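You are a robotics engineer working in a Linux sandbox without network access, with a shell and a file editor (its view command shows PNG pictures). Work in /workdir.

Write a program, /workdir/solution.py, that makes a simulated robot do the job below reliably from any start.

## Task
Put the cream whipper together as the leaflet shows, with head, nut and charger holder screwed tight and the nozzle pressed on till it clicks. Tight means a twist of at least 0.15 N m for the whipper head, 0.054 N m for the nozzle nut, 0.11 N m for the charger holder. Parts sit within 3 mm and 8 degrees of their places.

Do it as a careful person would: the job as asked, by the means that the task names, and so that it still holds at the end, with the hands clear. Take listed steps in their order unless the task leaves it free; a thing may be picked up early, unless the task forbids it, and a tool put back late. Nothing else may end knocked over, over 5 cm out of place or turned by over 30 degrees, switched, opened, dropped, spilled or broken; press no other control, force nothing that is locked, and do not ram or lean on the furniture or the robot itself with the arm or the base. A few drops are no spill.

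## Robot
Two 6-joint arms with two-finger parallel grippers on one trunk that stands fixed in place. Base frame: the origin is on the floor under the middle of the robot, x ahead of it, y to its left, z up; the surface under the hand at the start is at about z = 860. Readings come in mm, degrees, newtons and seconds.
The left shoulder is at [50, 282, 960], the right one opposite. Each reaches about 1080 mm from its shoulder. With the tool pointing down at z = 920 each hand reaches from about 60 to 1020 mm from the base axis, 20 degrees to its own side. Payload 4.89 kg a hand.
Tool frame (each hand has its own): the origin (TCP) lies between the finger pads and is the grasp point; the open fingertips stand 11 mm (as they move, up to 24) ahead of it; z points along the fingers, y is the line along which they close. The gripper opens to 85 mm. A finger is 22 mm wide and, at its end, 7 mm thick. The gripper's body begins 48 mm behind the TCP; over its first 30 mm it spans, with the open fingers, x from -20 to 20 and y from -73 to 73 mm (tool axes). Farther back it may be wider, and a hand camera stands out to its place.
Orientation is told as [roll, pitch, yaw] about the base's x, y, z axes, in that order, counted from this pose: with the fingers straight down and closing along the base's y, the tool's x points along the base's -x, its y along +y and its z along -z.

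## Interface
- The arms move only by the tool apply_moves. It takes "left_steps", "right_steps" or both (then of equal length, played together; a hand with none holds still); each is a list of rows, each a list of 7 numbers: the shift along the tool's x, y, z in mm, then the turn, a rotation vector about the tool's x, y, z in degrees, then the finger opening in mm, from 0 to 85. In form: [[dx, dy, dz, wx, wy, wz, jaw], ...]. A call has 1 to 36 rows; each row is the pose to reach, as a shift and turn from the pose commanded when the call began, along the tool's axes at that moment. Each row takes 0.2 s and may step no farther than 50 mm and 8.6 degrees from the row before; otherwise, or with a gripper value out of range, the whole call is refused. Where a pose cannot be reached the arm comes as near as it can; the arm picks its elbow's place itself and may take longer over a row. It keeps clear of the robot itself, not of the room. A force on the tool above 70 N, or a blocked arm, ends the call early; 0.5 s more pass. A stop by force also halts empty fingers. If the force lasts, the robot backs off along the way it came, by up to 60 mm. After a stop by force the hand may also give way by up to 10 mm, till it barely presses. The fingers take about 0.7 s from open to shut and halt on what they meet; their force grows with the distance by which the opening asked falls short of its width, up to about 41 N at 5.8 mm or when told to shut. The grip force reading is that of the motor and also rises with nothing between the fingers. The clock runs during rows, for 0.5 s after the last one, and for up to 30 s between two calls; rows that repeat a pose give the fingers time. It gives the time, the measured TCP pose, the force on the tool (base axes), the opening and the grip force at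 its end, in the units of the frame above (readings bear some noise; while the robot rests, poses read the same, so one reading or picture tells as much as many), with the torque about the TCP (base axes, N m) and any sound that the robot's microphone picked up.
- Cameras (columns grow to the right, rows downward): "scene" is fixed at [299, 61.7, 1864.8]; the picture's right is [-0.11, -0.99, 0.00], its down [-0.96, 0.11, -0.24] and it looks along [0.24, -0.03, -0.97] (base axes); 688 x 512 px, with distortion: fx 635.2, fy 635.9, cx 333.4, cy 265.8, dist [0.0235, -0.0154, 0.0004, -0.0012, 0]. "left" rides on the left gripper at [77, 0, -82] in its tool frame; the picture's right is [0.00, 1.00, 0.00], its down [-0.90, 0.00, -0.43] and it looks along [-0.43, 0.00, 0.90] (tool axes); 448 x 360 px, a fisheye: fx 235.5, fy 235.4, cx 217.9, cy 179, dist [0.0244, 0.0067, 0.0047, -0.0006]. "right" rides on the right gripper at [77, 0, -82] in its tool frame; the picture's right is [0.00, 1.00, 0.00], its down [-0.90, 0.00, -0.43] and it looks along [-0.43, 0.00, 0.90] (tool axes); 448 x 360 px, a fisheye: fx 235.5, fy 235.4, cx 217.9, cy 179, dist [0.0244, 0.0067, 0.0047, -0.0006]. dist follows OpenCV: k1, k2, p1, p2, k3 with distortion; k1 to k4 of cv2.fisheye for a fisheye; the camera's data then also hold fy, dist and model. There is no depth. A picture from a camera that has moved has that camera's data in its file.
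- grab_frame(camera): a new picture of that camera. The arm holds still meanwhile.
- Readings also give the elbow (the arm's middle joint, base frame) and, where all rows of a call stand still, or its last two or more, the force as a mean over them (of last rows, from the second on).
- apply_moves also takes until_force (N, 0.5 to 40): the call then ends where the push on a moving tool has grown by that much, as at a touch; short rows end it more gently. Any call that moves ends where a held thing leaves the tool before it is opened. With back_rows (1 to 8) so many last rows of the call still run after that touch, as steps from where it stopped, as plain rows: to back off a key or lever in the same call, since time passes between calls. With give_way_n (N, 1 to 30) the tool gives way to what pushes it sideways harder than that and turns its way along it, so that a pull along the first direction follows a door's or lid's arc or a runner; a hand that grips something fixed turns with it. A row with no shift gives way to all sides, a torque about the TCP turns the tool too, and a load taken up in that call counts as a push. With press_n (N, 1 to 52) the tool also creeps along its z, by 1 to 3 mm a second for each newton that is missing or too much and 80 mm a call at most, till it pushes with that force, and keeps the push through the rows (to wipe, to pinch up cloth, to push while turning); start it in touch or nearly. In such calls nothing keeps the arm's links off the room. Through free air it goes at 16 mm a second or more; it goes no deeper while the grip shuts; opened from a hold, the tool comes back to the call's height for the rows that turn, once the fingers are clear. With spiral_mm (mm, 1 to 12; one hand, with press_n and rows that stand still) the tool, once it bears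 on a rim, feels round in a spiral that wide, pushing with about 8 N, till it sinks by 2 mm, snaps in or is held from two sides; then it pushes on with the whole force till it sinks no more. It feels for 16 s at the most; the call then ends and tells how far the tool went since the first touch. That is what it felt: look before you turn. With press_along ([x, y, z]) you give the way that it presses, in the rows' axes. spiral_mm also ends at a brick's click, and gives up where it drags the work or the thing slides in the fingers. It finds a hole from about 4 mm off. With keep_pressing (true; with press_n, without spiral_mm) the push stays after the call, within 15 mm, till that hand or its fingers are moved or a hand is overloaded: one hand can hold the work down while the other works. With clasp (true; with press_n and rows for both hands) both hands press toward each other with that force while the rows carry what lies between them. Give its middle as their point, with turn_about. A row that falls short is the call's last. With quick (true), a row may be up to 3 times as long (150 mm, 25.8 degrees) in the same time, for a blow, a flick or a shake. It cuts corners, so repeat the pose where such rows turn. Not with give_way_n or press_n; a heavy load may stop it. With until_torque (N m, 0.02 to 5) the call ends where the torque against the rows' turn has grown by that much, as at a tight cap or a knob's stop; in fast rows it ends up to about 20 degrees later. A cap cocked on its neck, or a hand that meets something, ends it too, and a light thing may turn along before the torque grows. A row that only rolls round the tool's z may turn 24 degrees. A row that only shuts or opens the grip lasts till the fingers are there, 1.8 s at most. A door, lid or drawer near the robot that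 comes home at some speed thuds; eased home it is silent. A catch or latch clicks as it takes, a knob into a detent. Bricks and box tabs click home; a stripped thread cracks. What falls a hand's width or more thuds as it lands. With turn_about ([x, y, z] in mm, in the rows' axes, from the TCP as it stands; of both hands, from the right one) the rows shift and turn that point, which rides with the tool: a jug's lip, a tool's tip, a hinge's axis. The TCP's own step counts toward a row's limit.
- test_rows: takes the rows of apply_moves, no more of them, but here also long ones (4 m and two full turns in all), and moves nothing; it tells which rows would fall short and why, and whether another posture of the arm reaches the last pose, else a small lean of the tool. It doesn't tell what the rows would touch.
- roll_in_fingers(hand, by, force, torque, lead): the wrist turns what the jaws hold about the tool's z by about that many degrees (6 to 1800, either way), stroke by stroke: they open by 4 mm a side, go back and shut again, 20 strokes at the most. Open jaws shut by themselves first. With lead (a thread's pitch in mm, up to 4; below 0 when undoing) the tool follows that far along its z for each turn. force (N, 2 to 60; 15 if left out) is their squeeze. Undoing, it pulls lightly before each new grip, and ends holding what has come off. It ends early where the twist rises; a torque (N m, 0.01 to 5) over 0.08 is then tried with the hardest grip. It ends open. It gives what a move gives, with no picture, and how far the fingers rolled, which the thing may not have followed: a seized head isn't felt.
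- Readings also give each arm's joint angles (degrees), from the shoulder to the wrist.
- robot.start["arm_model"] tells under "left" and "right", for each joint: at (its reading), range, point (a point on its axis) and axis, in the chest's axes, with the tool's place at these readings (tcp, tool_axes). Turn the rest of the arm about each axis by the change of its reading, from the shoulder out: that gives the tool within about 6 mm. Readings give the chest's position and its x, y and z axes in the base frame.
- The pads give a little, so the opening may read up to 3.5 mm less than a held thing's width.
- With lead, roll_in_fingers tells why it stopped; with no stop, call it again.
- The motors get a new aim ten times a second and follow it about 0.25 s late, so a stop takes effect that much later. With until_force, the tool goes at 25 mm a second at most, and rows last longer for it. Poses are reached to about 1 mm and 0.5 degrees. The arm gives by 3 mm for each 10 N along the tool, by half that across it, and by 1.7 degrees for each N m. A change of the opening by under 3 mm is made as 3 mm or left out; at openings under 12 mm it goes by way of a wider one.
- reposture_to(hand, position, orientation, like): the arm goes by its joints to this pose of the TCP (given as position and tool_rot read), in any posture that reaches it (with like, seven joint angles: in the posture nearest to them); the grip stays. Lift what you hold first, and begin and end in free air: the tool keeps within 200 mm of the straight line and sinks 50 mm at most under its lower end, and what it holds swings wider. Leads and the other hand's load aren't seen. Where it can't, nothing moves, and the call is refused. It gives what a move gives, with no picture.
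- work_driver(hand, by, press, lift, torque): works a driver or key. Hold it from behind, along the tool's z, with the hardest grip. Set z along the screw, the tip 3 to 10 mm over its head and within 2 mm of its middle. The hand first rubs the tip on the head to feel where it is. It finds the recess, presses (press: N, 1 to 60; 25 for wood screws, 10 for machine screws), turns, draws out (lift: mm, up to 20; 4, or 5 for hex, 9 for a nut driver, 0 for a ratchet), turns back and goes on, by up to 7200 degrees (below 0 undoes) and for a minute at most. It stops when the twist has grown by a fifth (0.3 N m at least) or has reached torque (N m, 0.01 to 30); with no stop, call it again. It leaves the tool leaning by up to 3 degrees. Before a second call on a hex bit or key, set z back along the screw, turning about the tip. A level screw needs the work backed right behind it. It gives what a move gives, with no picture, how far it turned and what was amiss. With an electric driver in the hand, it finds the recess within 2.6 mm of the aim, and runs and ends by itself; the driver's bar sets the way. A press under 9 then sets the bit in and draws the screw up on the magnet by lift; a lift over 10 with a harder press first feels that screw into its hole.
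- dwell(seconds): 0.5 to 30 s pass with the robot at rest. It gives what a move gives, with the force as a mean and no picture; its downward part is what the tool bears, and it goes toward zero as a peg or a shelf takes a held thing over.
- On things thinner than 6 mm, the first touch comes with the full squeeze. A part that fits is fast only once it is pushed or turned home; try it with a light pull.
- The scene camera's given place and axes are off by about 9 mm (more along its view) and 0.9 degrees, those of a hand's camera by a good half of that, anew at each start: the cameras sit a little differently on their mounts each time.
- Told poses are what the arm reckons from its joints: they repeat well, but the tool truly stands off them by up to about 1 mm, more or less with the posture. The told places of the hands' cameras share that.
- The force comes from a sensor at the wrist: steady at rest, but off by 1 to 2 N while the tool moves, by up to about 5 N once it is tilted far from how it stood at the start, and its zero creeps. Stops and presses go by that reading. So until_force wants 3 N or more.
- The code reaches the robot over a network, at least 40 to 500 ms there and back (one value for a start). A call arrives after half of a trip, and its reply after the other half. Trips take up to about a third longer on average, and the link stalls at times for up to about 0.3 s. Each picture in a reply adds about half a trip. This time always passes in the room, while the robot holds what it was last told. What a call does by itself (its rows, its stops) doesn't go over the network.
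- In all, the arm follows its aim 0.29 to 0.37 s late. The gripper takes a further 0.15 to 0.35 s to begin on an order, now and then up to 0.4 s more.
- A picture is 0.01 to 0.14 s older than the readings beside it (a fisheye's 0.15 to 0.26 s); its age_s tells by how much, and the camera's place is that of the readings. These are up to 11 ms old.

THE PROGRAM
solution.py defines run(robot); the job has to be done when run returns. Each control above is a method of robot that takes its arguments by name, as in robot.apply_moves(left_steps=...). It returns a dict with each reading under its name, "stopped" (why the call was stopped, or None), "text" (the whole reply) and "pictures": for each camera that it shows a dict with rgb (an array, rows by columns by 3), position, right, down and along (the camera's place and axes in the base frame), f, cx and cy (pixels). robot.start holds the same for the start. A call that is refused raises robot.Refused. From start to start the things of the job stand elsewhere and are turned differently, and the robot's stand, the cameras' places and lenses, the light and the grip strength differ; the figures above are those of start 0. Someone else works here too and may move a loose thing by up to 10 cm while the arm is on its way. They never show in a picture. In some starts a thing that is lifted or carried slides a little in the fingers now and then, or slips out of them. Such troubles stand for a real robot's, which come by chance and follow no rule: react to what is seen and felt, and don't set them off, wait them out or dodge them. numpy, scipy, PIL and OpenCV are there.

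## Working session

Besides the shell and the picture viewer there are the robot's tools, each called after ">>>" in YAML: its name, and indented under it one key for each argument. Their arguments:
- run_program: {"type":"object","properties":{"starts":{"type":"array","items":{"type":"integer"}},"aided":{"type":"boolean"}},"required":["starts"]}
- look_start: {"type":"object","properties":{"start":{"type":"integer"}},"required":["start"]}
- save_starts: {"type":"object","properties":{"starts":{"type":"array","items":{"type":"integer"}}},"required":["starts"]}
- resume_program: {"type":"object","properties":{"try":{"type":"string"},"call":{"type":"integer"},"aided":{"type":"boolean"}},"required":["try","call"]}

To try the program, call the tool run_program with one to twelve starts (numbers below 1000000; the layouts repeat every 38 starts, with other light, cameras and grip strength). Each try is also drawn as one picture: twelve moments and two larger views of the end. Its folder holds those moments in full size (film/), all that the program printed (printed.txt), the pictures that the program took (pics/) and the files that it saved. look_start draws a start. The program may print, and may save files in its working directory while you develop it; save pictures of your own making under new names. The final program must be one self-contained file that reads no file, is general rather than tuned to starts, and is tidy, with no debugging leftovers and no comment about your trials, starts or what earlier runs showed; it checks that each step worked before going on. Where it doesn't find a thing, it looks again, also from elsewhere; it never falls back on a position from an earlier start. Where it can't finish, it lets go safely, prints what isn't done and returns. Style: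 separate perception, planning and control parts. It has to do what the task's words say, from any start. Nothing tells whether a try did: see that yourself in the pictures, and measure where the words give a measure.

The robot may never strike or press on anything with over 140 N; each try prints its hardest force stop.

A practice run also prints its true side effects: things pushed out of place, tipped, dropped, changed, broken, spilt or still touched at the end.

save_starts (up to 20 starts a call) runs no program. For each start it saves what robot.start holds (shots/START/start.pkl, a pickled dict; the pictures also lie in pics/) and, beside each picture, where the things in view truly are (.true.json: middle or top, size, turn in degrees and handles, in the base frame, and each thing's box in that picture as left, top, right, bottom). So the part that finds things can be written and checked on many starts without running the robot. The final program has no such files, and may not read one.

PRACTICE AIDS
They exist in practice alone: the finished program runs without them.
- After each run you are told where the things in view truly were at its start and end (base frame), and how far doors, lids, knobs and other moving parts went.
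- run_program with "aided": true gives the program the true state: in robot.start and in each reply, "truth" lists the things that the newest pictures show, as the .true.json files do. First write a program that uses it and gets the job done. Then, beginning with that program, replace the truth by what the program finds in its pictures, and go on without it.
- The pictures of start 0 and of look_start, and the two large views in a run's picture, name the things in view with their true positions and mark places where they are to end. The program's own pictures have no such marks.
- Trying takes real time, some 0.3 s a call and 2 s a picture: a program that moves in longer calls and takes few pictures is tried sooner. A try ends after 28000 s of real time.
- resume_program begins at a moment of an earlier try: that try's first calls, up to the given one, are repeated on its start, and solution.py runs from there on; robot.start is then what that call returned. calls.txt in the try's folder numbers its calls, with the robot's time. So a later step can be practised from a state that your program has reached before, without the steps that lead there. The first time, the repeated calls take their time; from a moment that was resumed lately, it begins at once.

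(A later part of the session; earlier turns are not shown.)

```bash
cd /workdir; sed -n '/> confirm gasket/,$p' runs/028_start38/log.txt | cut -c1-210 | grep -v "mv . 1 \[" | head -170
```

```text
[79 178] > confirm gasket
[84 188] find_whipper [82, 84] 0.84 gasket [ 648.2  -41.2 1008.6] yaw-15 tilt0.0 | true d[-0.8 -0.2] z[1009.0, 1013.0] tilt0 (0.0s)
[84 188] gauge [82, 84] 0.87 gasket [ 649.1  -40.9 1008.8] yaw-15 tilt0.4 | true d[0.1 0.1] z[1009.0, 1013.0] tilt0 (0.1s)
[84 188] > fit head
[84 188] > fetch head
[84 188] plan_handling head left merit 12.5 [642.5 122.3 899.2] yaw-10 ax[ 0.  0. -1.] -> None (0.8s)
[89 198] recognise [87, 89] 0.58 head [642.5 122.6 872. ] yaw117 tilt0.0 | true d[ 0.4 -0. ] z[872.0, 916.0] tilt0 (0.6s)
[89 198] plan_handling head left merit 12.5 [642.5 122.6 899.2] yaw-10 ax[ 0.  0. -1.] -> None (0.4s)
[89 198] > take head
[92 207]   mv l 13 until_for=6 [642.4, 122.4, 899.4] -9.8 F [0.3, 0.0, 1.1] Tz 0.02 w 73.3 
[93 207] track [93] 0.52 head [643.  121.9 872. ] yaw110 tilt0.0 | true d[0.4 0.2] z[872.0, 916.0] tilt0 (0.1s)
[95 211] > insert head
[99 221] find_whipper [97, 99] 0.88 gasket [ 648.2  -41.3 1008.6] yaw-15 tilt0.0 | true d[-0.8 -0.3] z[1009.0, 1013.0] tilt0 (0.0s)
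[99 221] check_hold [97, 99] 0.45 head load[-0.   0.  27.4] d[ 0.6  0.  -0.9] tilt[0. 1. 0.] || head [ 648.3  -85.4 1035.8] yaw37 tilt0.1 | true d[-0.4 -0. ] z[1035.0, 1080.0] tilt0 (0.1s)
[99 221] plan_insertion [ 648.3  -41.3 1024.4] yaw138 ax[-0.  0. -1.] (0.1s)
[101 233]   mv l 20 until_for=3.0 [648.6, -41.4, 1031.6] 138.4 F [0.4, -0.5, 1.0] Tz 0.01 w 58.0 stopped in row 19 (left hand): the force on t
[101 233] > secure head
[102 240]   mv l 29 press_n=12 until_tor=0.12 [648.9, -41.6, 1028.9] 165.4 F [-0.1, 0.0, 10.2] Tz 0.04 w 58.0 
[105 244] plan_regrip [ 648.2  -41.3 1028.6] yaw70 ax[ 0.  0. -1.] (0.2s)
[107 251]   mv l 12 until_for=6 [648.3, -41.4, 1027.9] 70.3 F [-0.5, -0.2, 1.5] Tz 0.02 w 72.3 
[109 259]   mv l 24 press_n=12 until_tor=0.12 [648.6, -41.5, 1026.0] 165.1 F [0.2, 0.2, 11.0] Tz 0.03 w 57.7 
[112 264] plan_regrip [ 648.2  -41.3 1026.4] yaw140 ax[ 0.  0. -1.] (0.2s)
[114 272]   mv l 12 until_for=6 [647.9, -41.5, 1026.0] 139.9 F [0.1, 0.3, 1.4] Tz 0.01 w 72.0 
[116 280]   mv l 29 press_n=12 until_tor=0.12 [648.6, -41.7, 1023.1] -168.8 F [1.3, -0.2, 0.8] Tz 0.0 w 57.7 stopped in row 28 (left hand): the torque gre
[119 285] plan_regrip [ 648.2  -41.3 1024.2] yaw140 ax[ 0.  0. -1.] (0.2s)
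[121 292]   mv l 12 until_for=6 [648.4, -41.4, 1024.7] 140.0 F [0.1, -0.4, 1.3] Tz 0.0 w 72.0 
[122 295] > tighten
[123 296]   mv l 2 press_n=15 [648.4, -41.6, 1024.9] 137.6 F [0.3, -1.3, 14.8] Tz 0.23 w 57.7 
[126 301] > confirm head
[131 311] find_whipper [129, 131] 0.58 head [648.8 -42.  997. ] yaw73 tilt0.0 | true d[0.1 0.3] z[997.0, 1041.0] tilt0 (0.1s)
[131 311] gauge [129, 131] 0.58 head [648.6 -42.1 997. ] yaw73 tilt0.3 | true d[0.1 0.2] z[997.0, 1041.0] tilt0 (0.2s)
[131 311] > fit nut
[131 311] > fetch nut
[131 311] plan_handling nut right merit 4.8 [ 464.3 -232.6  899.5] yaw-148 ax[-0.42 -0.27 -0.87] -> [ 496.3 -280.3  895. ] yaw30 ax[-0.75 -0.43 -0.5 ] (0.5s)
[140 333] recognise [136, 138, 140] 0.35 nut [ 450.1 -240.3  872. ] yaw0 tilt0.0 | true d[-5.9  0.7] z[868.0, 893.0] tilt90 (0.0s)
[140 333] recognise [136, 138, 140] 0.59 nut [ 444.6 -246.3  881.2] az26 | true d[-0.4  0. ] z[868.0, 893.0] tilt90 (0.4s)
[140 333] plan_handling nut right merit 7.5 [ 467.  -239.7  902.8] yaw-148 ax[-0.52 -0.08 -0.85] -> [ 526.7 -280.8  895. ] yaw40 ax[-0.66 -0.56 -0.5 ] (0.3s)
[140 333] > take nut
[143 341]   mv r 7 until_for=6 [466.8, -239.2, 902.9] -148.7 F [-1.6, 1.4, 0.5] Tz 0.13 w 29.1 
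[144 341] track [144] 0.35 nut [ 444.9 -246.4  881.2] az26 | true d[-0.1 -0.1] z[868.0, 893.0] tilt90 (0.0s)
[146 345] > set_down
[148 354]   mv r 16 until_for=3.0 [526.5, -280.6, 895.7] 39.9 F [-2.1, 2.1, 4.5] Tz 0.32 w 17.9 stopped in row 12 (right hand): the force on 
[151 359] plan_handling nut right merit 14.3 [ 509.7 -294.7  903.8] yaw-0 ax[ 0.  0. -1.] -> None (0.6s)
[156 369] recognise [154, 156] 0.49 nut [ 508.9 -294.1  872. ] yaw0 tilt0.0 | true d[-0.1 -0.1] z[872.0, 897.0] tilt0 (0.0s)
[156 369] recognise [154, 156] 0.35 nut [ 514.5 -287.9  881.2] az-132 | true d[-2.7 -3. ] z[872.0, 897.0] tilt0 (0.3s)
[156 369] plan_handling nut right merit 14.3 [ 508.9 -294.1  903.4] yaw-0 ax[ 0.  0. -1.] -> None (0.3s)
[156 369] > take nut
[159 377]   mv r 9 until_for=6 [509.3, -294.0, 903.5] -0.2 F [-0.3, 0.3, -0.4] Tz 0.01 w 28.3 
[160 377] track [160] 0.40 nut [ 509.9 -294.2  872. ] yaw0 tilt0.0 | true d[ 0.9 -0.2] z[872.0, 897.0] tilt0 (0.0s)
[162 381] > insert nut
[166 391] find_whipper [164, 166] 0.69 head [648.8 -42.  997. ] yaw73 tilt0.0 | true d[0.2 0.4] z[997.0, 1041.0] tilt0 (0.1s)
[166 391] check_hold [164, 166] 0.46 nut load[ 0.4 -0.  31.6] d[-0.1 -0.  -0.9] tilt[-0.   2.2  0. ] || nut [ 671.7  -80.4 1062.5] yaw-60 tilt0.1 | true d[-0.3  0.6] z[1062.0, 1087.0] tilt0 (0.0s)
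[166 391] plan_insertion [ 643.6  -57.3 1058.6] yaw-175 ax[ 0. -0. -1.] (0.1s)
[168 402]   mv r 15 until_for=3.0 [643.4, -57.3, 1069.5] -175.1 F [0.0, 0.2, -0.5] Tz -0.01 w 18.7 stopped in row 9 (right hand): the force on t
[168 402] > secure nut
[169 410]   mv r 29 press_n=5 until_tor=0.07 [643.8, -57.4, 1065.2] -146.4 F [-2.2, -0.5, 4.0] Tz 0.01 w 17.7 
[172 415] plan_regrip [ 644.   -57.3 1068.4] yaw-175 ax[ 0.  0. -1.] (0.1s)
[174 421]   mv r 2 until_for=6 [644.0, -57.0, 1067.4] -175.3 F [-0.4, 0.2, -0.2] Tz 0.0 w 28.3 
[176 429]   mv r 29 press_n=5 until_tor=0.07 [643.6, -56.9, 1066.3] -146.8 F [-0.1, 0.5, 3.9] Tz 0.01 w 18.7 
[179 434] plan_regrip [ 644.   -57.3 1067.5] yaw-175 ax[ 0.  0. -1.] (0.1s)
[181 439]   mv r 3 until_for=6 [644.3, -56.9, 1066.3] -174.9 F [-0.4, 0.0, -0.4] Tz 0.0 w 28.9 
[183 448]   mv r 29 press_n=5 until_tor=0.07 [644.0, -56.6, 1065.1] -146.4 F [0.3, 0.7, 5.7] Tz 0.0 w 18.5 
[186 453] plan_regrip [ 644.   -57.3 1066.5] yaw-175 ax[ 0.  0. -1.] (0.2s)
[188 458]   mv r 3 until_for=6 [644.6, -57.0, 1067.5] -175.2 F [-0.8, 0.1, -0.1] Tz 0.01 w 29.1 
[190 467]   mv r 29 press_n=5 until_tor=0.07 [644.5, -56.8, 1065.3] -146.5 F [-0.3, 0.9, 5.4] Tz -0.01 w 17.7 
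[193 471] plan_regrip [ 644.   -57.3 1065.6] yaw-175 ax[ 0.  0. -1.] (0.2s)
[195 477]   mv r 3 until_for=6 [644.2, -57.0, 1065.8] -174.8 F [0.1, -0.1, 0.3] Tz -0.01 w 29.6 
[197 486]   mv r 29 press_n=5 until_tor=0.07 [644.4, -56.7, 1064.8] -146.6 F [-0.7, -0.7, 5.9] Tz 0.0 w 18.7 
[200 491] plan_regrip [ 644.   -57.3 1064.7] yaw-175 ax[ 0.  0. -1.] (0.2s)
[202 497]   mv r 3 until_for=6 [644.1, -56.9, 1065.0] -175.1 F [-0.6, 0.4, 0.2] Tz 0.01 w 29.6 
[204 505]   mv r 29 press_n=5 until_tor=0.07 [644.2, -57.0, 1064.0] -146.2 F [-0.2, -0.7, 5.8] Tz 0.01 w 18.7 
[207 510] plan_regrip [ 644.   -57.3 1063.8] yaw-175 ax[ 0.  0. -1.] (0.2s)
[209 515]   mv r 3 until_for=6 [644.4, -57.3, 1063.9] -175.0 F [-0.1, 0.1, -0.1] Tz 0.0 w 29.1 
[211 522]   mv r 29 press_n=5 until_tor=0.07 [644.3, -57.7, 1063.4] -13.3 F [1.2, -0.4, 0.4] Tz -0.03 w 17.7 stopped in row 19 (right hand): the torque gr
[214 526] plan_regrip [ 644.   -57.3 1063.2] yaw-175 ax[ 0.  0. -1.] (0.2s)
[216 531]   mv r 3 until_for=6 [643.9, -56.8, 1063.0] -174.7 F [-0.3, 0.2, 0.5] Tz 0.0 w 29.6 
[217 532] > tighten
[218 534]   mv r 2 press_n=10 [643.4, -57.1, 1062.9] -177.3 F [-2.3, -1.4, 11.7] Tz 0.08 w 18.7 
[219 535]   mv r 2 press_n=10 [643.4, -57.1, 1062.9] 179.5 F [-2.1, -0.9, 9.7] Tz 0.08 w 18.7 
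[220 536]   mv r 2 press_n=10 [643.5, -57.0, 1062.7] 176.8 F [-0.7, 0.3, 9.8] Tz 0.05 w 18.7 
[221 538]   mv r 2 press_n=10 [643.7, -56.9, 1062.5] 173.7 F [-0.9, -0.3, 9.5] Tz 0.01 w 18.5 
[222 539]   mv r 2 press_n=10 [643.6, -56.7, 1062.3] 170.4 F [-1.2, -0.3, 9.5] Tz -0.05 w 18.5 
[223 540]   mv r 2 press_n=10 [643.9, -56.7, 1062.1] 167.3 F [-0.6, -0.7, 8.9] Tz -0.1 w 17.9 
[224 541]   mv r 2 press_n=10 [644.0, -56.7, 1061.9] 164.6 F [-1.4, -0.6, 9.5] Tz 0.05 w 17.7 
[225 543]   mv r 2 press_n=10 [644.0, -56.7, 1061.8] 161.5 F [-2.1, -0.8, 9.6] Tz 0.07 w 17.7 
[226 544]   mv r 2 press_n=10 [643.8, -56.8, 1061.8] 158.5 F [0.6, 0.4, 9.3] Tz 0.05 w 17.7 
[227 545]   mv r 27 press_n=5 until_tor=0.07 [644.2, -56.1, 1061.8] 155.3 F [0.7, 1.6, -0.4] Tz -0.04 w 17.7 stopped in row 2 (right hand): the torque gre
[230 550] plan_regrip [ 644.   -57.3 1063.2] yaw-175 ax[ 0.  0. -1.] (0.2s)
[232 553]   mv r 3 until_for=6 [643.8, -57.8, 1063.1] -174.9 F [-0.2, 0.6, -0.1] Tz 0.0 w 29.6 
[233 554] > tighten
[234 556]   mv r 2 press_n=10 [644.3, -57.3, 1063.0] -177.6 F [-1.0, 1.5, 13.1] Tz 0.04 w 18.7 
[235 557]   mv r 2 press_n=10 [644.8, -57.2, 1063.2] 179.4 F [0.3, 2.0, 10.8] Tz 0.04 w 18.7 
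[236 558]   mv r 2 press_n=10 [645.0, -57.1, 1063.2] 176.3 F [1.1, 2.0, 8.7] Tz 0.02 w 18.7 
[237 560]   mv r 2 press_n=10 [645.1, -57.3, 1063.1] 173.5 F [1.5, 1.5, 8.8] Tz 0.03 w 18.7 
[238 561]   mv r 2 press_n=10 [645.3, -57.6, 1063.1] 170.3 F [1.5, 0.5, 11.2] Tz 0.04 w 18.7 
[239 562]   mv r 2 press_n=10 [645.1, -58.3, 1063.1] 167.2 F [1.3, -0.4, 10.6] Tz -0.01 w 18.7 
[240 564]   mv r 2 press_n=10 [644.7, -58.6, 1063.0] 164.4 F [0.4, -1.3, 11.0] Tz 0.05 w 18.7 
[241 565]   mv r 2 press_n=10 [644.2, -57.8, 1062.8] 161.6 F [-1.7, -0.1, 9.2] Tz 0.12 w 18.7 
[244 569] > confirm nut
[249 579] find_whipper [247, 249] 0.56 head [657.1 -45.9 997. ] yaw46 tilt0.0 | true d[-0.7  0.7] z[997.0, 1041.0] tilt0 (1.6s)
[249 579] gauge [247, 249] 0.34 nut [ 644.2  -56.2 1039.3] yaw78 tilt3.3 | true d[-2.5  2. ] z[1027.0, 1052.0] tilt0 (0.1s)
[249 579] > fit nozzle
[249 579] > fetch nozzle
[249 579] plan_handling nozzle right merit 12.5 [ 472.4 -200.5  899.5] yaw132 ax[-0.33  0.37 -0.87] -> [534.5  -5.7 895. ] yaw75 ax[-0.22 -0.84 -0.5 ] (1.2s)
[256 598] recognise [252, 254, 256] 0.31 nozzle [ 471.2 -198.1  872. ] yaw0 tilt0.0 | true d[ 0.2 -2.1] z[870.0, 890.0] tilt90 (0.0s)
[256 598] recognise [252, 254, 256] 0.68 nozzle [ 458.  -181.7  880.6] az-49 | true d[-0.6  0.2] z[870.0, 890.0] tilt90 (0.5s)
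[256 598] plan_handling nozzle right merit 12.5 [ 473.2 -199.   899.5] yaw131 ax[-0.33  0.38 -0.87] -> [534.5  -5.7 895. ] yaw75 ax[-0.22 -0.84 -0.5 ] (1.0s)
[256 598] > take nozzle
[259 606]   mv r 7 until_for=6 [473.1, -198.7, 899.8] 131.2 F [-0.9, 1.3, -2.8] Tz 0.06 w 29.6 
[260 606] track [260] 0.49 nozzle [ 457.9 -181.6  880.6] az-49 | true d[-0.8  0.3] z[870.0, 890.0] tilt90 (0.0s)
[262 610] > set_down
[264 619]   mv r 16 until_for=3.0 [534.7, -5.7, 894.2] 74.9 F [-1.2, 1.5, 6.9] Tz 0.16 w 15.6 stopped in row 14 (right hand): the force on 
[267 624] plan_handling nozzle right merit 12.5 [529.7 -24.3 909.4] yaw30 ax[ 0.  0. -1.] -> None (1.2s)
[272 634] recognise [270, 272] 0.50 nozzle [529.9 -24.4 872. ] yaw0 tilt0.0 | true d[-0.1  0.6] z[872.0, 910.0] tilt0 (0.0s)
[272 634] recognise [270, 272] 0.24 nozzle [552.9 -38.8 880.6] az146 | true d[ 7.5 -3.2] z[872.0, 910.0] tilt0 (0.3s)
[272 634] plan_handling nozzle right merit 12.5 [529.9 -24.4 910. ] yaw30 ax[ 0.  0. -1.] -> None (0.6s)
[272 634] > take nozzle
[275 643]   mv r 11 until_for=6 [529.5, -24.2, 910.1] 30.4 F [-0.4, 0.7, 0.5] Tz 0.0 w 28.9 
[276 643] track [276] 0.42 nozzle [529.9 -24.  872. ] yaw0 tilt0.0 | true d[-0.1  1. ] z[872.0, 910.0] tilt0 (0.0s)
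[278 647] > insert nozzle
[282 656] find_whipper [280, 282] 0.69 head [657.1 -45.9 997. ] yaw46 tilt0.0 | true d[-0.6  0.7] z[997.0, 1041.0] tilt0 (0.1s)
[282 656] check_hold [280, 282] 0.59 nozzle load[-0.1  0.  38.2] d[-1.8  0.   2.9] tilt[-0.  -5.4 -0. ] || nozzle [ 679.4  -84.9 1062.8] yaw-90 tilt0.1 | true d[-0.6  0.1] z[1063.0, 1101.0] tilt0 (0.1s)
[282 656] plan_insertion [ 645.9  -57.4 1081.2] yaw15 ax[ 0.  0. -1.] (0.3s)
[284 663]   mv r 12 until_for=3.0 [646.0, -57.5, 1088.3] 15.1 F [0.8, 0.3, -0.9] Tz 0.0 w 16.4 stopped in row 9 (right hand): the force on t
[284 663] > secure nozzle
[285 665]   mv r 7 press_n=28 [645.8, -57.5, 1081.3] 15.1 F [-2.4, -2.0, 27.0] Tz 0.0 w 16.4  heard: snap
[288 670] > confirm nozzle
[293 679] find_whipper [291, 293] 0.57 head [657.3 -45.1 997. ] yaw46 tilt0.0 | true d[-0.5  0.4] z[997.0, 1041.0] tilt0 (0.1s)
[293 679] gauge [291, 293] 0.46 nozzle [ 645.4  -56.9 1042.9] yaw-15 tilt0.3 | true d[-0.6  1.2] z[1043.0, 1081.0] tilt0 (0.1s)
[293 679] > fit charger
[293 679] > fetch charger
[293 679] plan_handling charger right merit 13.2 [ 545.5 -138.1  933.9] yaw20 ax[ 0.  0. -1.] -> None (1.1s)
[298 690] recognise [296, 298] 0.76 charger [ 545.2 -137.9  872. ] yaw0 tilt0.0 | true d[0.2 0.1] z[872.0, 937.0] tilt0 (0.0s)
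[298 690] recognise [296, 298] 0.24 charger [ 527.9 -121.9  880.7] az-36 | true d[ 9.3 -3.2] z[872.0, 937.0] tilt0 (0.4s)
[298 690] plan_handling charger right merit 13.2 [ 545.2 -137.9  933.9] yaw20 ax[ 0.  0. -1.] -> None (0.6s)
[298 690] > take charger
[301 699]   mv r 12 until_for=6 [545.3, -137.5, 933.3] 20.1 F [0.1, 0.1, 0.1] Tz 0.01 w 28.9 
[302 699] track [302] 0.77 charger [ 545.  -137.8  872. ] yaw0 tilt0.0 | true d[0.  0.2] z[872.0, 937.0] tilt0 (0.0s)
[304 703] > insert charger
[308 713] find_whipper [306, 308] 0.67 head [657.4 -45.1 997. ] yaw46 tilt0.0 | true d[-0.4  0.4] z[997.0, 1041.0] tilt0 (0.1s)
[308 713] check_hold [306, 308] 0.63 charger load[ 0.1 -0.1 61.6] d[ 1.3 -0.  -0.8] tilt[ 0.   0.5 -0. ] || charger [ 680.3  -83.9 1062.3] yaw-80 tilt0.2 | true d[0.2 0.1] z[1062.0, 1128.0] tilt0 (0.1s)
[308 713] plan_insertion [ 667.2  -34.8 1088.6] yaw50 ax[-0. -0. -1.] (0.3s)
[310 722]   mv r 19 until_for=3.0 [666.9, -34.6, 1088.6] 50.1 F [0.0, 1.0, 0.4] Tz 0.02 w 17.7 stopped in row 17 (right hand): the force on 
[310 722] > secure charger
[313 726] > confirm charger
[318 735] find_whipper [316, 318] 0.57 head [657.4 -45.  997. ] yaw47 tilt0.0 | true d[-0.4  0.4] z[997.0, 1041.0] tilt0 (0.1s)
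[318 735] gauge [316, 318] 0.65 charger [ 667.1  -34.6 1026.6] yaw31 tilt0.4 | true d[-0.   0.2] z[1027.0, 1092.0] tilt0 (0.1s)
[318 735] > fit holder
[318 735] > fetch holder
[318 735] plan_handling holder right merit 9.8 [ 637.6 -212.4  903.5] yaw87 ax[-0.02 -0.34 -0.94] -> [ 554.6 -264.2  903.5] yaw-146 ax[ 0.28  0.19 -0.94] (3.4s)
[325 755] recognise [321, 323, 325] 0.19 holder [ 641.6 -243.1  872. ] yaw0 tilt0.0 | true d[2.6 0.9] z[869.0, 903.0] tilt90 (0.1s)
[325 755] recognise [321, 323, 325] 0.74 holder [ 639.6 -206.   886.7] az-92 | true d[-0.6  1.1] z[869.0, 903.0] tilt90 (1.4s)
[325 755] plan_handling holder right merit 9.8 [ 639.4 -212.3  903.5] yaw88 ax[-0.01 -0.34 -0.94] -> [ 554.6 -264.2  903.5] yaw-146 ax[ 0.28  0.19 -0.94] (1.4s)
[325 755] > take holder
[328 765]   mv r 10 until_for=6 [639.4, -212.1, 903.8] 88.3 F [-0.2, 0.9, 2.3] Tz 0.03 w 40.0 
[329 765] track [329] 0.77 holder [ 639.4 -206.   886.7] az-91 | true d[-0.6  1.1] z[869.0, 903.0] tilt90 (0.0s)
[331 769] > set_down
[333 780]   mv r 16 until_for=3.0 [554.7, -264.2, 905.3] -145.4 F [0.2, 0.0, -1.4] Tz 0.0 w 27.3 stopped in row 12 (right hand): the force on 
[336 785] plan_handling holder right merit 12.5 [ 583.8 -244.2  905. ] yaw-145 ax[-0.41 -0.28 -0.87] -> [ 519.1 -171.5  913.4] yaw-0 ax[-0.86  0.   -0.5 ] (0.6s)
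[343 799] recognise [339, 341, 343] 0.14 holder [ 589.2 -237.1  872. ] yaw0 tilt0.0 | true d[9.2 8.9] z[866.0, 906.0] tilt89 (0.1s)
[343 799] recognise [339, 341, 343] 0.70 holder [ 549.4 -267.1  886.7] az36 | true d[-0.7  0.4] z[866.0, 906.0] tilt89 (1.4s)
[343 799] plan_handling holder right merit 12.5 [ 582.9 -243.   903.5] yaw-144 ax[-0.41 -0.29 -0.87] -> [ 519.1 -171.5  913.2] yaw-0 ax[-0.87 -0.   -0.5 ] (0.5s)
[343 799] > take holder
[346 814]   mv r 9 until_for=6 [583.0, -242.8, 903.6] -144.1 F [-1.7, 1.0, 1.4] Tz 0.14 w 40.0 
[347 814] track [347] 0.68 holder [ 551.  -266.1  886.7] az36 | true d[1.1 1.3] z[866.0, 906.0] tilt89 (0.0s)
[349 818] > set_down
[351 827]   mv r 16 until_for=3.0 [518.9, -171.1, 914.1] -0.2 F [-3.0, 3.0, 0.6] Tz 0.41 w 26.8 stopped in row 13 (right hand): the force on 
[354 832] plan_handling holder right merit 13.4 [ 501.5 -171.2  953.2] yaw10 ax[ 0.  0. -1.] -> None (0.8s)
[359 842] recognise [357, 359] 0.55 holder [ 500.2 -171.3  872. ] yaw0 tilt0.0 | true d[0.2 0.7] z[872.0, 947.0] tilt0 (0.0s)
[359 842] recognise [357, 359] 0.18 holder [ 486.5 -151.7  886.7] az-59 | true d[  5.6 -11.2] z[872.0, 947.0] tilt0 (0.8s)
```

View /workdir/runs/028_start38/film.png

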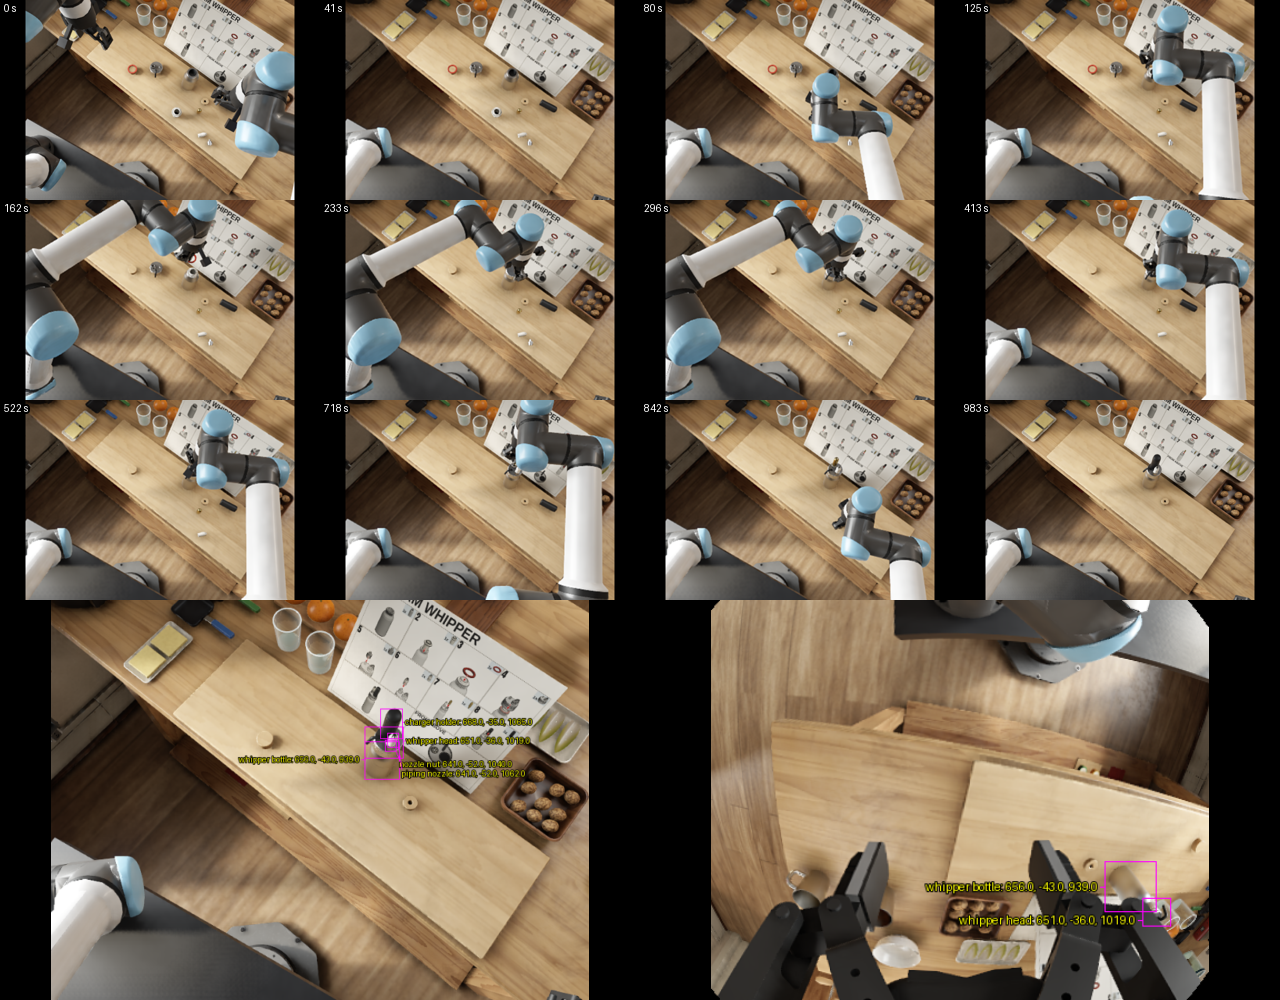

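```bash
cd /workdir && for s in 38 39 40 41; do echo == $s; grep -E "press_n=(1[045]) \[|> secure|torque gr|gauge|find_whipper.*head" runs/028_start$s/log.txt | sed -n '/secure head/,$p' | cut -c1-150 | awk '/find_whipper/{if(p)next; p=1; print; next} /gauge/{print;next} /press_n/{p=0} {print}' | if [ $s = 38 ]; then sed -n '/secure holder/,$p'; else cat; fi; done
```

```text
== 38
[372 882] > secure holder
[394 940]   mv r 29 press_n=10 until_tor=0.12 [666.2, -35.5, 1108.5] 128.3 F [-0.7, 1.1, 0.7] Tz -0.03 w 28.9 stopped in row 7 (right hand): the torqu
[401 951]   mv r 2 press_n=14 [666.4, -35.4, 1107.9] -172.9 F [-1.4, -0.4, 13.3] Tz 0.04 w 28.9 
[402 952]   mv r 2 press_n=14 [666.1, -35.5, 1107.8] -175.5 F [-1.8, -0.7, 12.4] Tz 0.06 w 28.9 
[403 954]   mv r 2 press_n=14 [666.7, -34.6, 1107.8] -178.7 F [-1.6, 0.0, 12.6] Tz 0.09 w 28.9 
[404 955]   mv r 2 press_n=14 [666.7, -34.6, 1107.8] 178.3 F [-2.5, 1.7, 12.7] Tz 0.08 w 28.9 
[405 956]   mv r 2 press_n=14 [666.9, -34.5, 1107.8] 175.4 F [-1.8, 1.9, 14.5] Tz 0.13 w 28.9 
[406 957]   mv r 2 press_n=14 [666.8, -34.1, 1107.7] 172.5 F [-1.2, 0.7, 14.7] Tz 0.14 w 28.9 
[407 959]   mv r 2 press_n=14 [667.1, -34.1, 1107.7] 169.4 F [-2.1, 1.9, 12.9] Tz 0.12 w 28.9 
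[408 960]   mv r 2 press_n=14 [667.1, -34.3, 1107.7] 166.6 F [-0.7, 2.9, 13.1] Tz 0.16 w 28.9 
[409 961]   mv r 2 press_n=14 [667.4, -34.6, 1107.4] 163.9 F [1.3, 0.3, 15.5] Tz 0.23 w 28.9 
[417 977] find_whipper [415, 417] 0.35 head [655.2 -42.1 997. ] yaw46 tilt0.0 | true d[-1.5 -0.5] z[997.0, 1041.0] tilt0 (1.3s)
[417 977] gauge [415, 417] 0.53 holder [ 667.4  -34.8 1028. ] yaw166 tilt0.2 | true d[-0.6  0.3] z[1027.0, 1102.0] tilt0 (0.1s)
== 39
[105 240] > secure head
[120 288]   mv r 29 press_n=12 until_tor=0.12 [510.6, -40.9, 1027.8] -53.9 F [-0.1, -0.7, -0.1] Tz 0.0 w 57.2 stopped in row 23 (right hand): the torq
[127 303]   mv r 2 press_n=15 [510.7, -40.4, 1027.4] -167.8 F [-1.1, -1.7, 18.4] Tz 0.11 w 57.6 
[128 304]   mv r 2 press_n=15 [510.7, -40.7, 1026.6] -170.5 F [0.3, 1.4, 13.7] Tz 0.22 w 57.6 
[129 306]   mv r 2 press_n=15 [510.9, -40.4, 1026.1] -173.3 F [-0.5, -0.4, 14.0] Tz 0.24 w 57.6 
[137 320] find_whipper [135, 137] 0.54 head [510.7 -40.6 997. ] yaw-105 tilt0.0 | true d[-0.6  0.3] z[997.0, 1041.0] tilt0 (0.1s)
[137 320] gauge [135, 137] 0.54 head [510.5 -40.4 997.4] yaw-106 tilt0.6 | true d[-0.7  0.4] z[997.0, 1041.0] tilt0 (0.2s)
[190 446] > secure nut
[233 568]   mv r 29 press_n=5 until_tor=0.07 [516.2, -24.9, 1063.9] 26.3 F [1.0, 1.3, -0.3] Tz -0.06 w 17.6 stopped in row 16 (right hand): the torque
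[240 579]   mv r 2 press_n=10 [516.1, -25.3, 1063.2] -167.9 F [2.8, 0.4, 13.7] Tz 0.13 w 18.4 
[248 594] find_whipper [246, 248] 0.54 head [511.8 -41.8 997. ] yaw-108 tilt0.0 | true d[ 0.4 -0.2] z[997.0, 1041.0] tilt0 (0.1s)
[248 594] gauge [246, 248] 0.27 nut [ 516.6  -26.  1028.4] yaw156 tilt1.7 | true d[-0.7  0.2] z[1027.0, 1052.0] tilt0 (0.1s)
[254 605] gauge [252, 254] 0.30 nut [ 516.3  -25.6 1028.5] yaw-108 tilt0.9 | true d[-0.5  0.4] z[1027.0, 1052.0] tilt0 (0.1s)
[274 644] gauge [272, 274] 0.32 nut [ 516.3  -25.6 1028.6] yaw-108 tilt0.9 | true d[-0.5  0.3] z[1027.0, 1052.0] tilt0 (0.1s)
[284 667] gauge [282, 284] 0.29 nut [ 516.7  -25.6 1027.5] yaw-108 tilt1.8 | true d[0.  0.3] z[1027.0, 1052.0] tilt0 (0.1s)
[295 687] gauge [293, 295] 0.29 nut [ 516.5  -25.6 1027.8] yaw-108 tilt0.3 | true d[-0.5  0.4] z[1027.0, 1052.0] tilt0 (0.1s)
[316 728] gauge [314, 316] 0.31 nut [ 516.7  -25.4 1027.5] yaw-108 tilt1.2 | true d[-0.5  0.5] z[1027.0, 1052.0] tilt0 (0.1s)
[326 751] gauge [324, 326] 0.25 nut [ 516.3  -25.4 1028.2] yaw-108 tilt0.7 | true d[-0.8  0.6] z[1027.0, 1052.0] tilt0 (0.1s)
== 40
[205 477] > secure head
[220 526]   mv l 24 press_n=12 until_tor=0.12 [503.6, 136.8, 1024.1] -171.3 F [-0.9, -1.3, 0.3] Tz -0.02 w 57.2 stopped in row 23 (left hand): the tor
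[227 541]   mv l 2 press_n=15 [502.9, 138.1, 1023.9] 147.4 F [-3.4, 1.4, 20.1] Tz 0.2 w 57.2 
[228 542]   mv l 2 press_n=15 [503.4, 138.2, 1023.9] 144.8 F [-1.5, 1.3, 15.5] Tz 0.25 w 57.2 
[236 559] find_whipper [234, 236] 0.62 head [503.7 137.6 997. ] yaw-135 tilt0.0 | true d[0.4 0. ] z[997.0, 1041.0] tilt0 (0.1s)
[236 559] gauge [234, 236] 0.62 head [503.3 137.6 997.5] yaw-135 tilt0.6 | true d[0.2 0. ] z[997.0, 1041.0] tilt0 (0.2s)
[309 729] > secure nut
[352 845]   mv l 29 press_n=5 until_tor=0.07 [514.5, 148.3, 1062.1] -11.2 F [0.4, -0.2, 0.1] Tz -0.02 w 18.8 stopped in row 15 (left hand): the torque
[359 857]   mv l 2 press_n=10 [515.1, 148.9, 1062.8] 146.9 F [-1.5, -1.5, 11.6] Tz 0.03 w 17.6 
[360 858]   mv l 2 press_n=10 [514.6, 149.0, 1062.8] 144.2 F [-1.0, -1.4, 8.6] Tz 0.03 w 17.6 
[361 860]   mv l 2 press_n=10 [514.8, 148.6, 1062.8] 141.1 F [-1.4, -0.8, 10.5] Tz 0.02 w 17.6 
[362 861]   mv l 2 press_n=10 [514.8, 148.7, 1062.7] 137.9 F [-2.6, -0.1, 11.5] Tz 0.04 w 17.6 
[363 862]   mv l 2 press_n=10 [514.7, 149.0, 1062.7] 134.8 F [-2.1, 0.3, 11.4] Tz 0.04 w 17.6 
[364 863]   mv l 2 press_n=10 [515.2, 149.1, 1062.7] 132.0 F [-1.8, 0.7, 8.7] Tz 0.03 w 17.6 
[365 864]   mv l 2 press_n=10 [515.2, 149.9, 1062.6] 129.1 F [-1.3, 0.5, 8.5] Tz 0.04 w 17.6 
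[366 866]   mv l 2 press_n=10 [515.2, 150.0, 1062.6] 125.9 F [-1.6, 1.0, 9.2] Tz 0.05 w 17.6 
[367 867]   mv l 2 press_n=10 [515.0, 150.1, 1062.5] 123.2 F [-0.1, 1.5, 8.3] Tz 0.06 w 17.6 
[368 868]   mv l 27 press_n=5 until_tor=0.07 [515.3, 148.6, 1062.4] 113.3 F [-1.0, 0.2, -0.2] Tz -0.01 w 17.6 stopped in row 3 (left hand): the torque
[375 879]   mv l 2 press_n=10 [515.0, 148.6, 1062.7] 147.6 F [-2.6, -0.3, 13.0] Tz 0.07 w 18.4 
[376 880]   mv l 2 press_n=10 [515.3, 148.7, 1062.7] 144.4 F [-1.5, 1.2, 11.0] Tz 0.06 w 18.4 
[377 882]   mv l 2 press_n=10 [515.7, 149.0, 1062.6] 141.7 F [-0.9, 1.6, 8.7] Tz 0.08 w 18.4 
[378 883]   mv l 2 press_n=10 [515.8, 148.8, 1062.4] 138.8 F [1.6, -0.8, 8.8] Tz 0.2 w 18.4 
[386 898] find_whipper [384, 386] 0.55 head [500. 148. 997.] yaw176 tilt0.0 | true d[0.5 0. ] z[997.0, 1041.0] tilt0 (1.6s)
[386 898] gauge [384, 386] 0.34 nut [ 517.6  146.6 1027.4] yaw92 tilt1.2 | true d[ 0.6 -0.6] z[1027.0, 1052.0] tilt0 (0.1s)
[424 990] > secure nozzle
[434 1009] gauge [432, 434] 0.53 nozzle [ 516.8  147.  1043.7] yaw15 tilt0.1 | true d[-0.2 -0. ] z[1043.0, 1081.0] tilt0 (0.1s)
[451 1050] > secure charger
[459 1063] gauge [457, 459] 0.67 charger [ 485.9  148.4 1027. ] yaw-0 tilt0.9 | true d[0.4 0.6] z[1027.0, 1092.0] tilt0 (0.1s)
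[529 1265] > secure holder
[551 1323]   mv l 29 press_n=10 until_tor=0.12 [485.6, 149.0, 1108.3] 83.1 F [1.3, -0.3, 0.4] Tz -0.02 w 28.8 stopped in row 8 (left hand): the torque
[558 1334]   mv l 2 press_n=14 [485.9, 148.8, 1108.0] 147.7 F [-0.8, 0.6, 13.7] Tz 0.14 w 28.8 
[559 1335]   mv l 2 press_n=14 [486.0, 148.8, 1107.9] 144.9 F [-0.3, 0.4, 13.7] Tz 0.19 w 28.8 
[567 1352] find_whipper [565, 567] 0.53 head [500.3 149.5 997. ] yaw-180 tilt0.0 | true d[-0.6  0.5] z[997.0, 1041.0] tilt0 (0.1s)
[567 1352] gauge [565, 567] 0.58 holder [ 486.2  148.7 1028.5] yaw-172 tilt0.2 | true d[0.4 0.8] z[1027.0, 1102.0] tilt0 (0.1s)
== 41
[97 203] > secure head
[112 247]   mv l 29 press_n=12 until_tor=0.12 [535.4, 11.8, 1023.0] -111.7 F [1.6, 0.1, 0.4] Tz -0.03 w 57.2 stopped in row 23 (left hand): the torque
[119 261]   mv l 2 press_n=15 [535.0, 13.2, 1024.0] 127.3 F [0.5, 2.1, 14.5] Tz 0.16 w 57.6 
[120 262]   mv l 2 press_n=15 [535.4, 12.8, 1023.6] 124.5 F [0.1, 0.1, 13.8] Tz 0.18 w 57.6 
[121 263]   mv l 2 press_n=15 [535.4, 12.9, 1022.7] 121.5 F [1.9, 1.2, 14.2] Tz 0.14 w 57.2 
[122 264]   mv l 2 press_n=15 [535.2, 12.4, 1022.7] 118.6 F [-0.6, -0.5, 16.5] Tz 0.16 w 57.2 
[123 265]   mv l 2 press_n=15 [535.0, 12.8, 1022.6] 115.4 F [-0.6, -0.5, 14.7] Tz 0.2 w 57.2 
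[124 266]   mv l 2 press_n=15 [535.0, 13.0, 1022.6] 112.8 F [0.0, -0.7, 14.1] Tz 0.26 w 57.2 
[132 279] find_whipper [130, 132] 0.62 head [535.7  11.1 997. ] yaw-25 tilt0.0 | true d[-0.9 -0.7] z[997.0, 1041.0] tilt0 (0.1s)
[132 279] gauge [130, 132] 0.62 head [535.6  11.  997.1] yaw-25 tilt0.2 | true d[-0.9 -0.7] z[997.0, 1041.0] tilt0 (0.2s)
[168 363] > secure nut
[211 473]   mv r 29 press_n=5 until_tor=0.07 [521.9, 17.1, 1062.0] 85.8 F [-0.3, 2.0, 1.2] Tz -0.01 w 17.6 stopped in row 12 (right hand): the torque 
[218 483]   mv r 2 press_n=10 [521.6, 17.6, 1063.1] -162.4 F [-1.4, -0.5, 8.7] Tz 0.07 w 18.8 
[219 484]   mv r 2 press_n=10 [521.5, 17.8, 1063.1] -165.3 F [-1.1, 0.1, 9.0] Tz 0.11 w 18.8 
[220 486]   mv r 2 press_n=10 [521.5, 17.9, 1062.9] -168.1 F [-0.7, 0.9, 9.1] Tz 0.12 w 18.8 
[228 500] find_whipper [226, 228] 0.64 head [537.7  11.8 997. ] yaw-22 tilt0.0 | true d[-0.3 -0.8] z[997.0, 1041.0] tilt0 (0.1s)
[228 500] gauge [226, 228] 0.40 nut [ 521.8   17.8 1027.3] yaw-165 tilt1.5 | true d[ 0.1 -0.5] z[1027.0, 1052.0] tilt0 (0.1s)
[263 573] > secure nozzle
[273 590] gauge [271, 273] 0.53 nozzle [ 522.3   18.6 1043.6] yaw-0 tilt0.5 | true d[ 0.2 -0.3] z[1043.0, 1081.0] tilt0 (0.1s)
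[290 629] > secure charger
[298 641] gauge [296, 298] 0.66 charger [ 550.1    8.  1027.2] yaw-30 tilt1.2 | true d[-0.3 -0.2] z[1027.0, 1092.0] tilt0 (0.1s)
```

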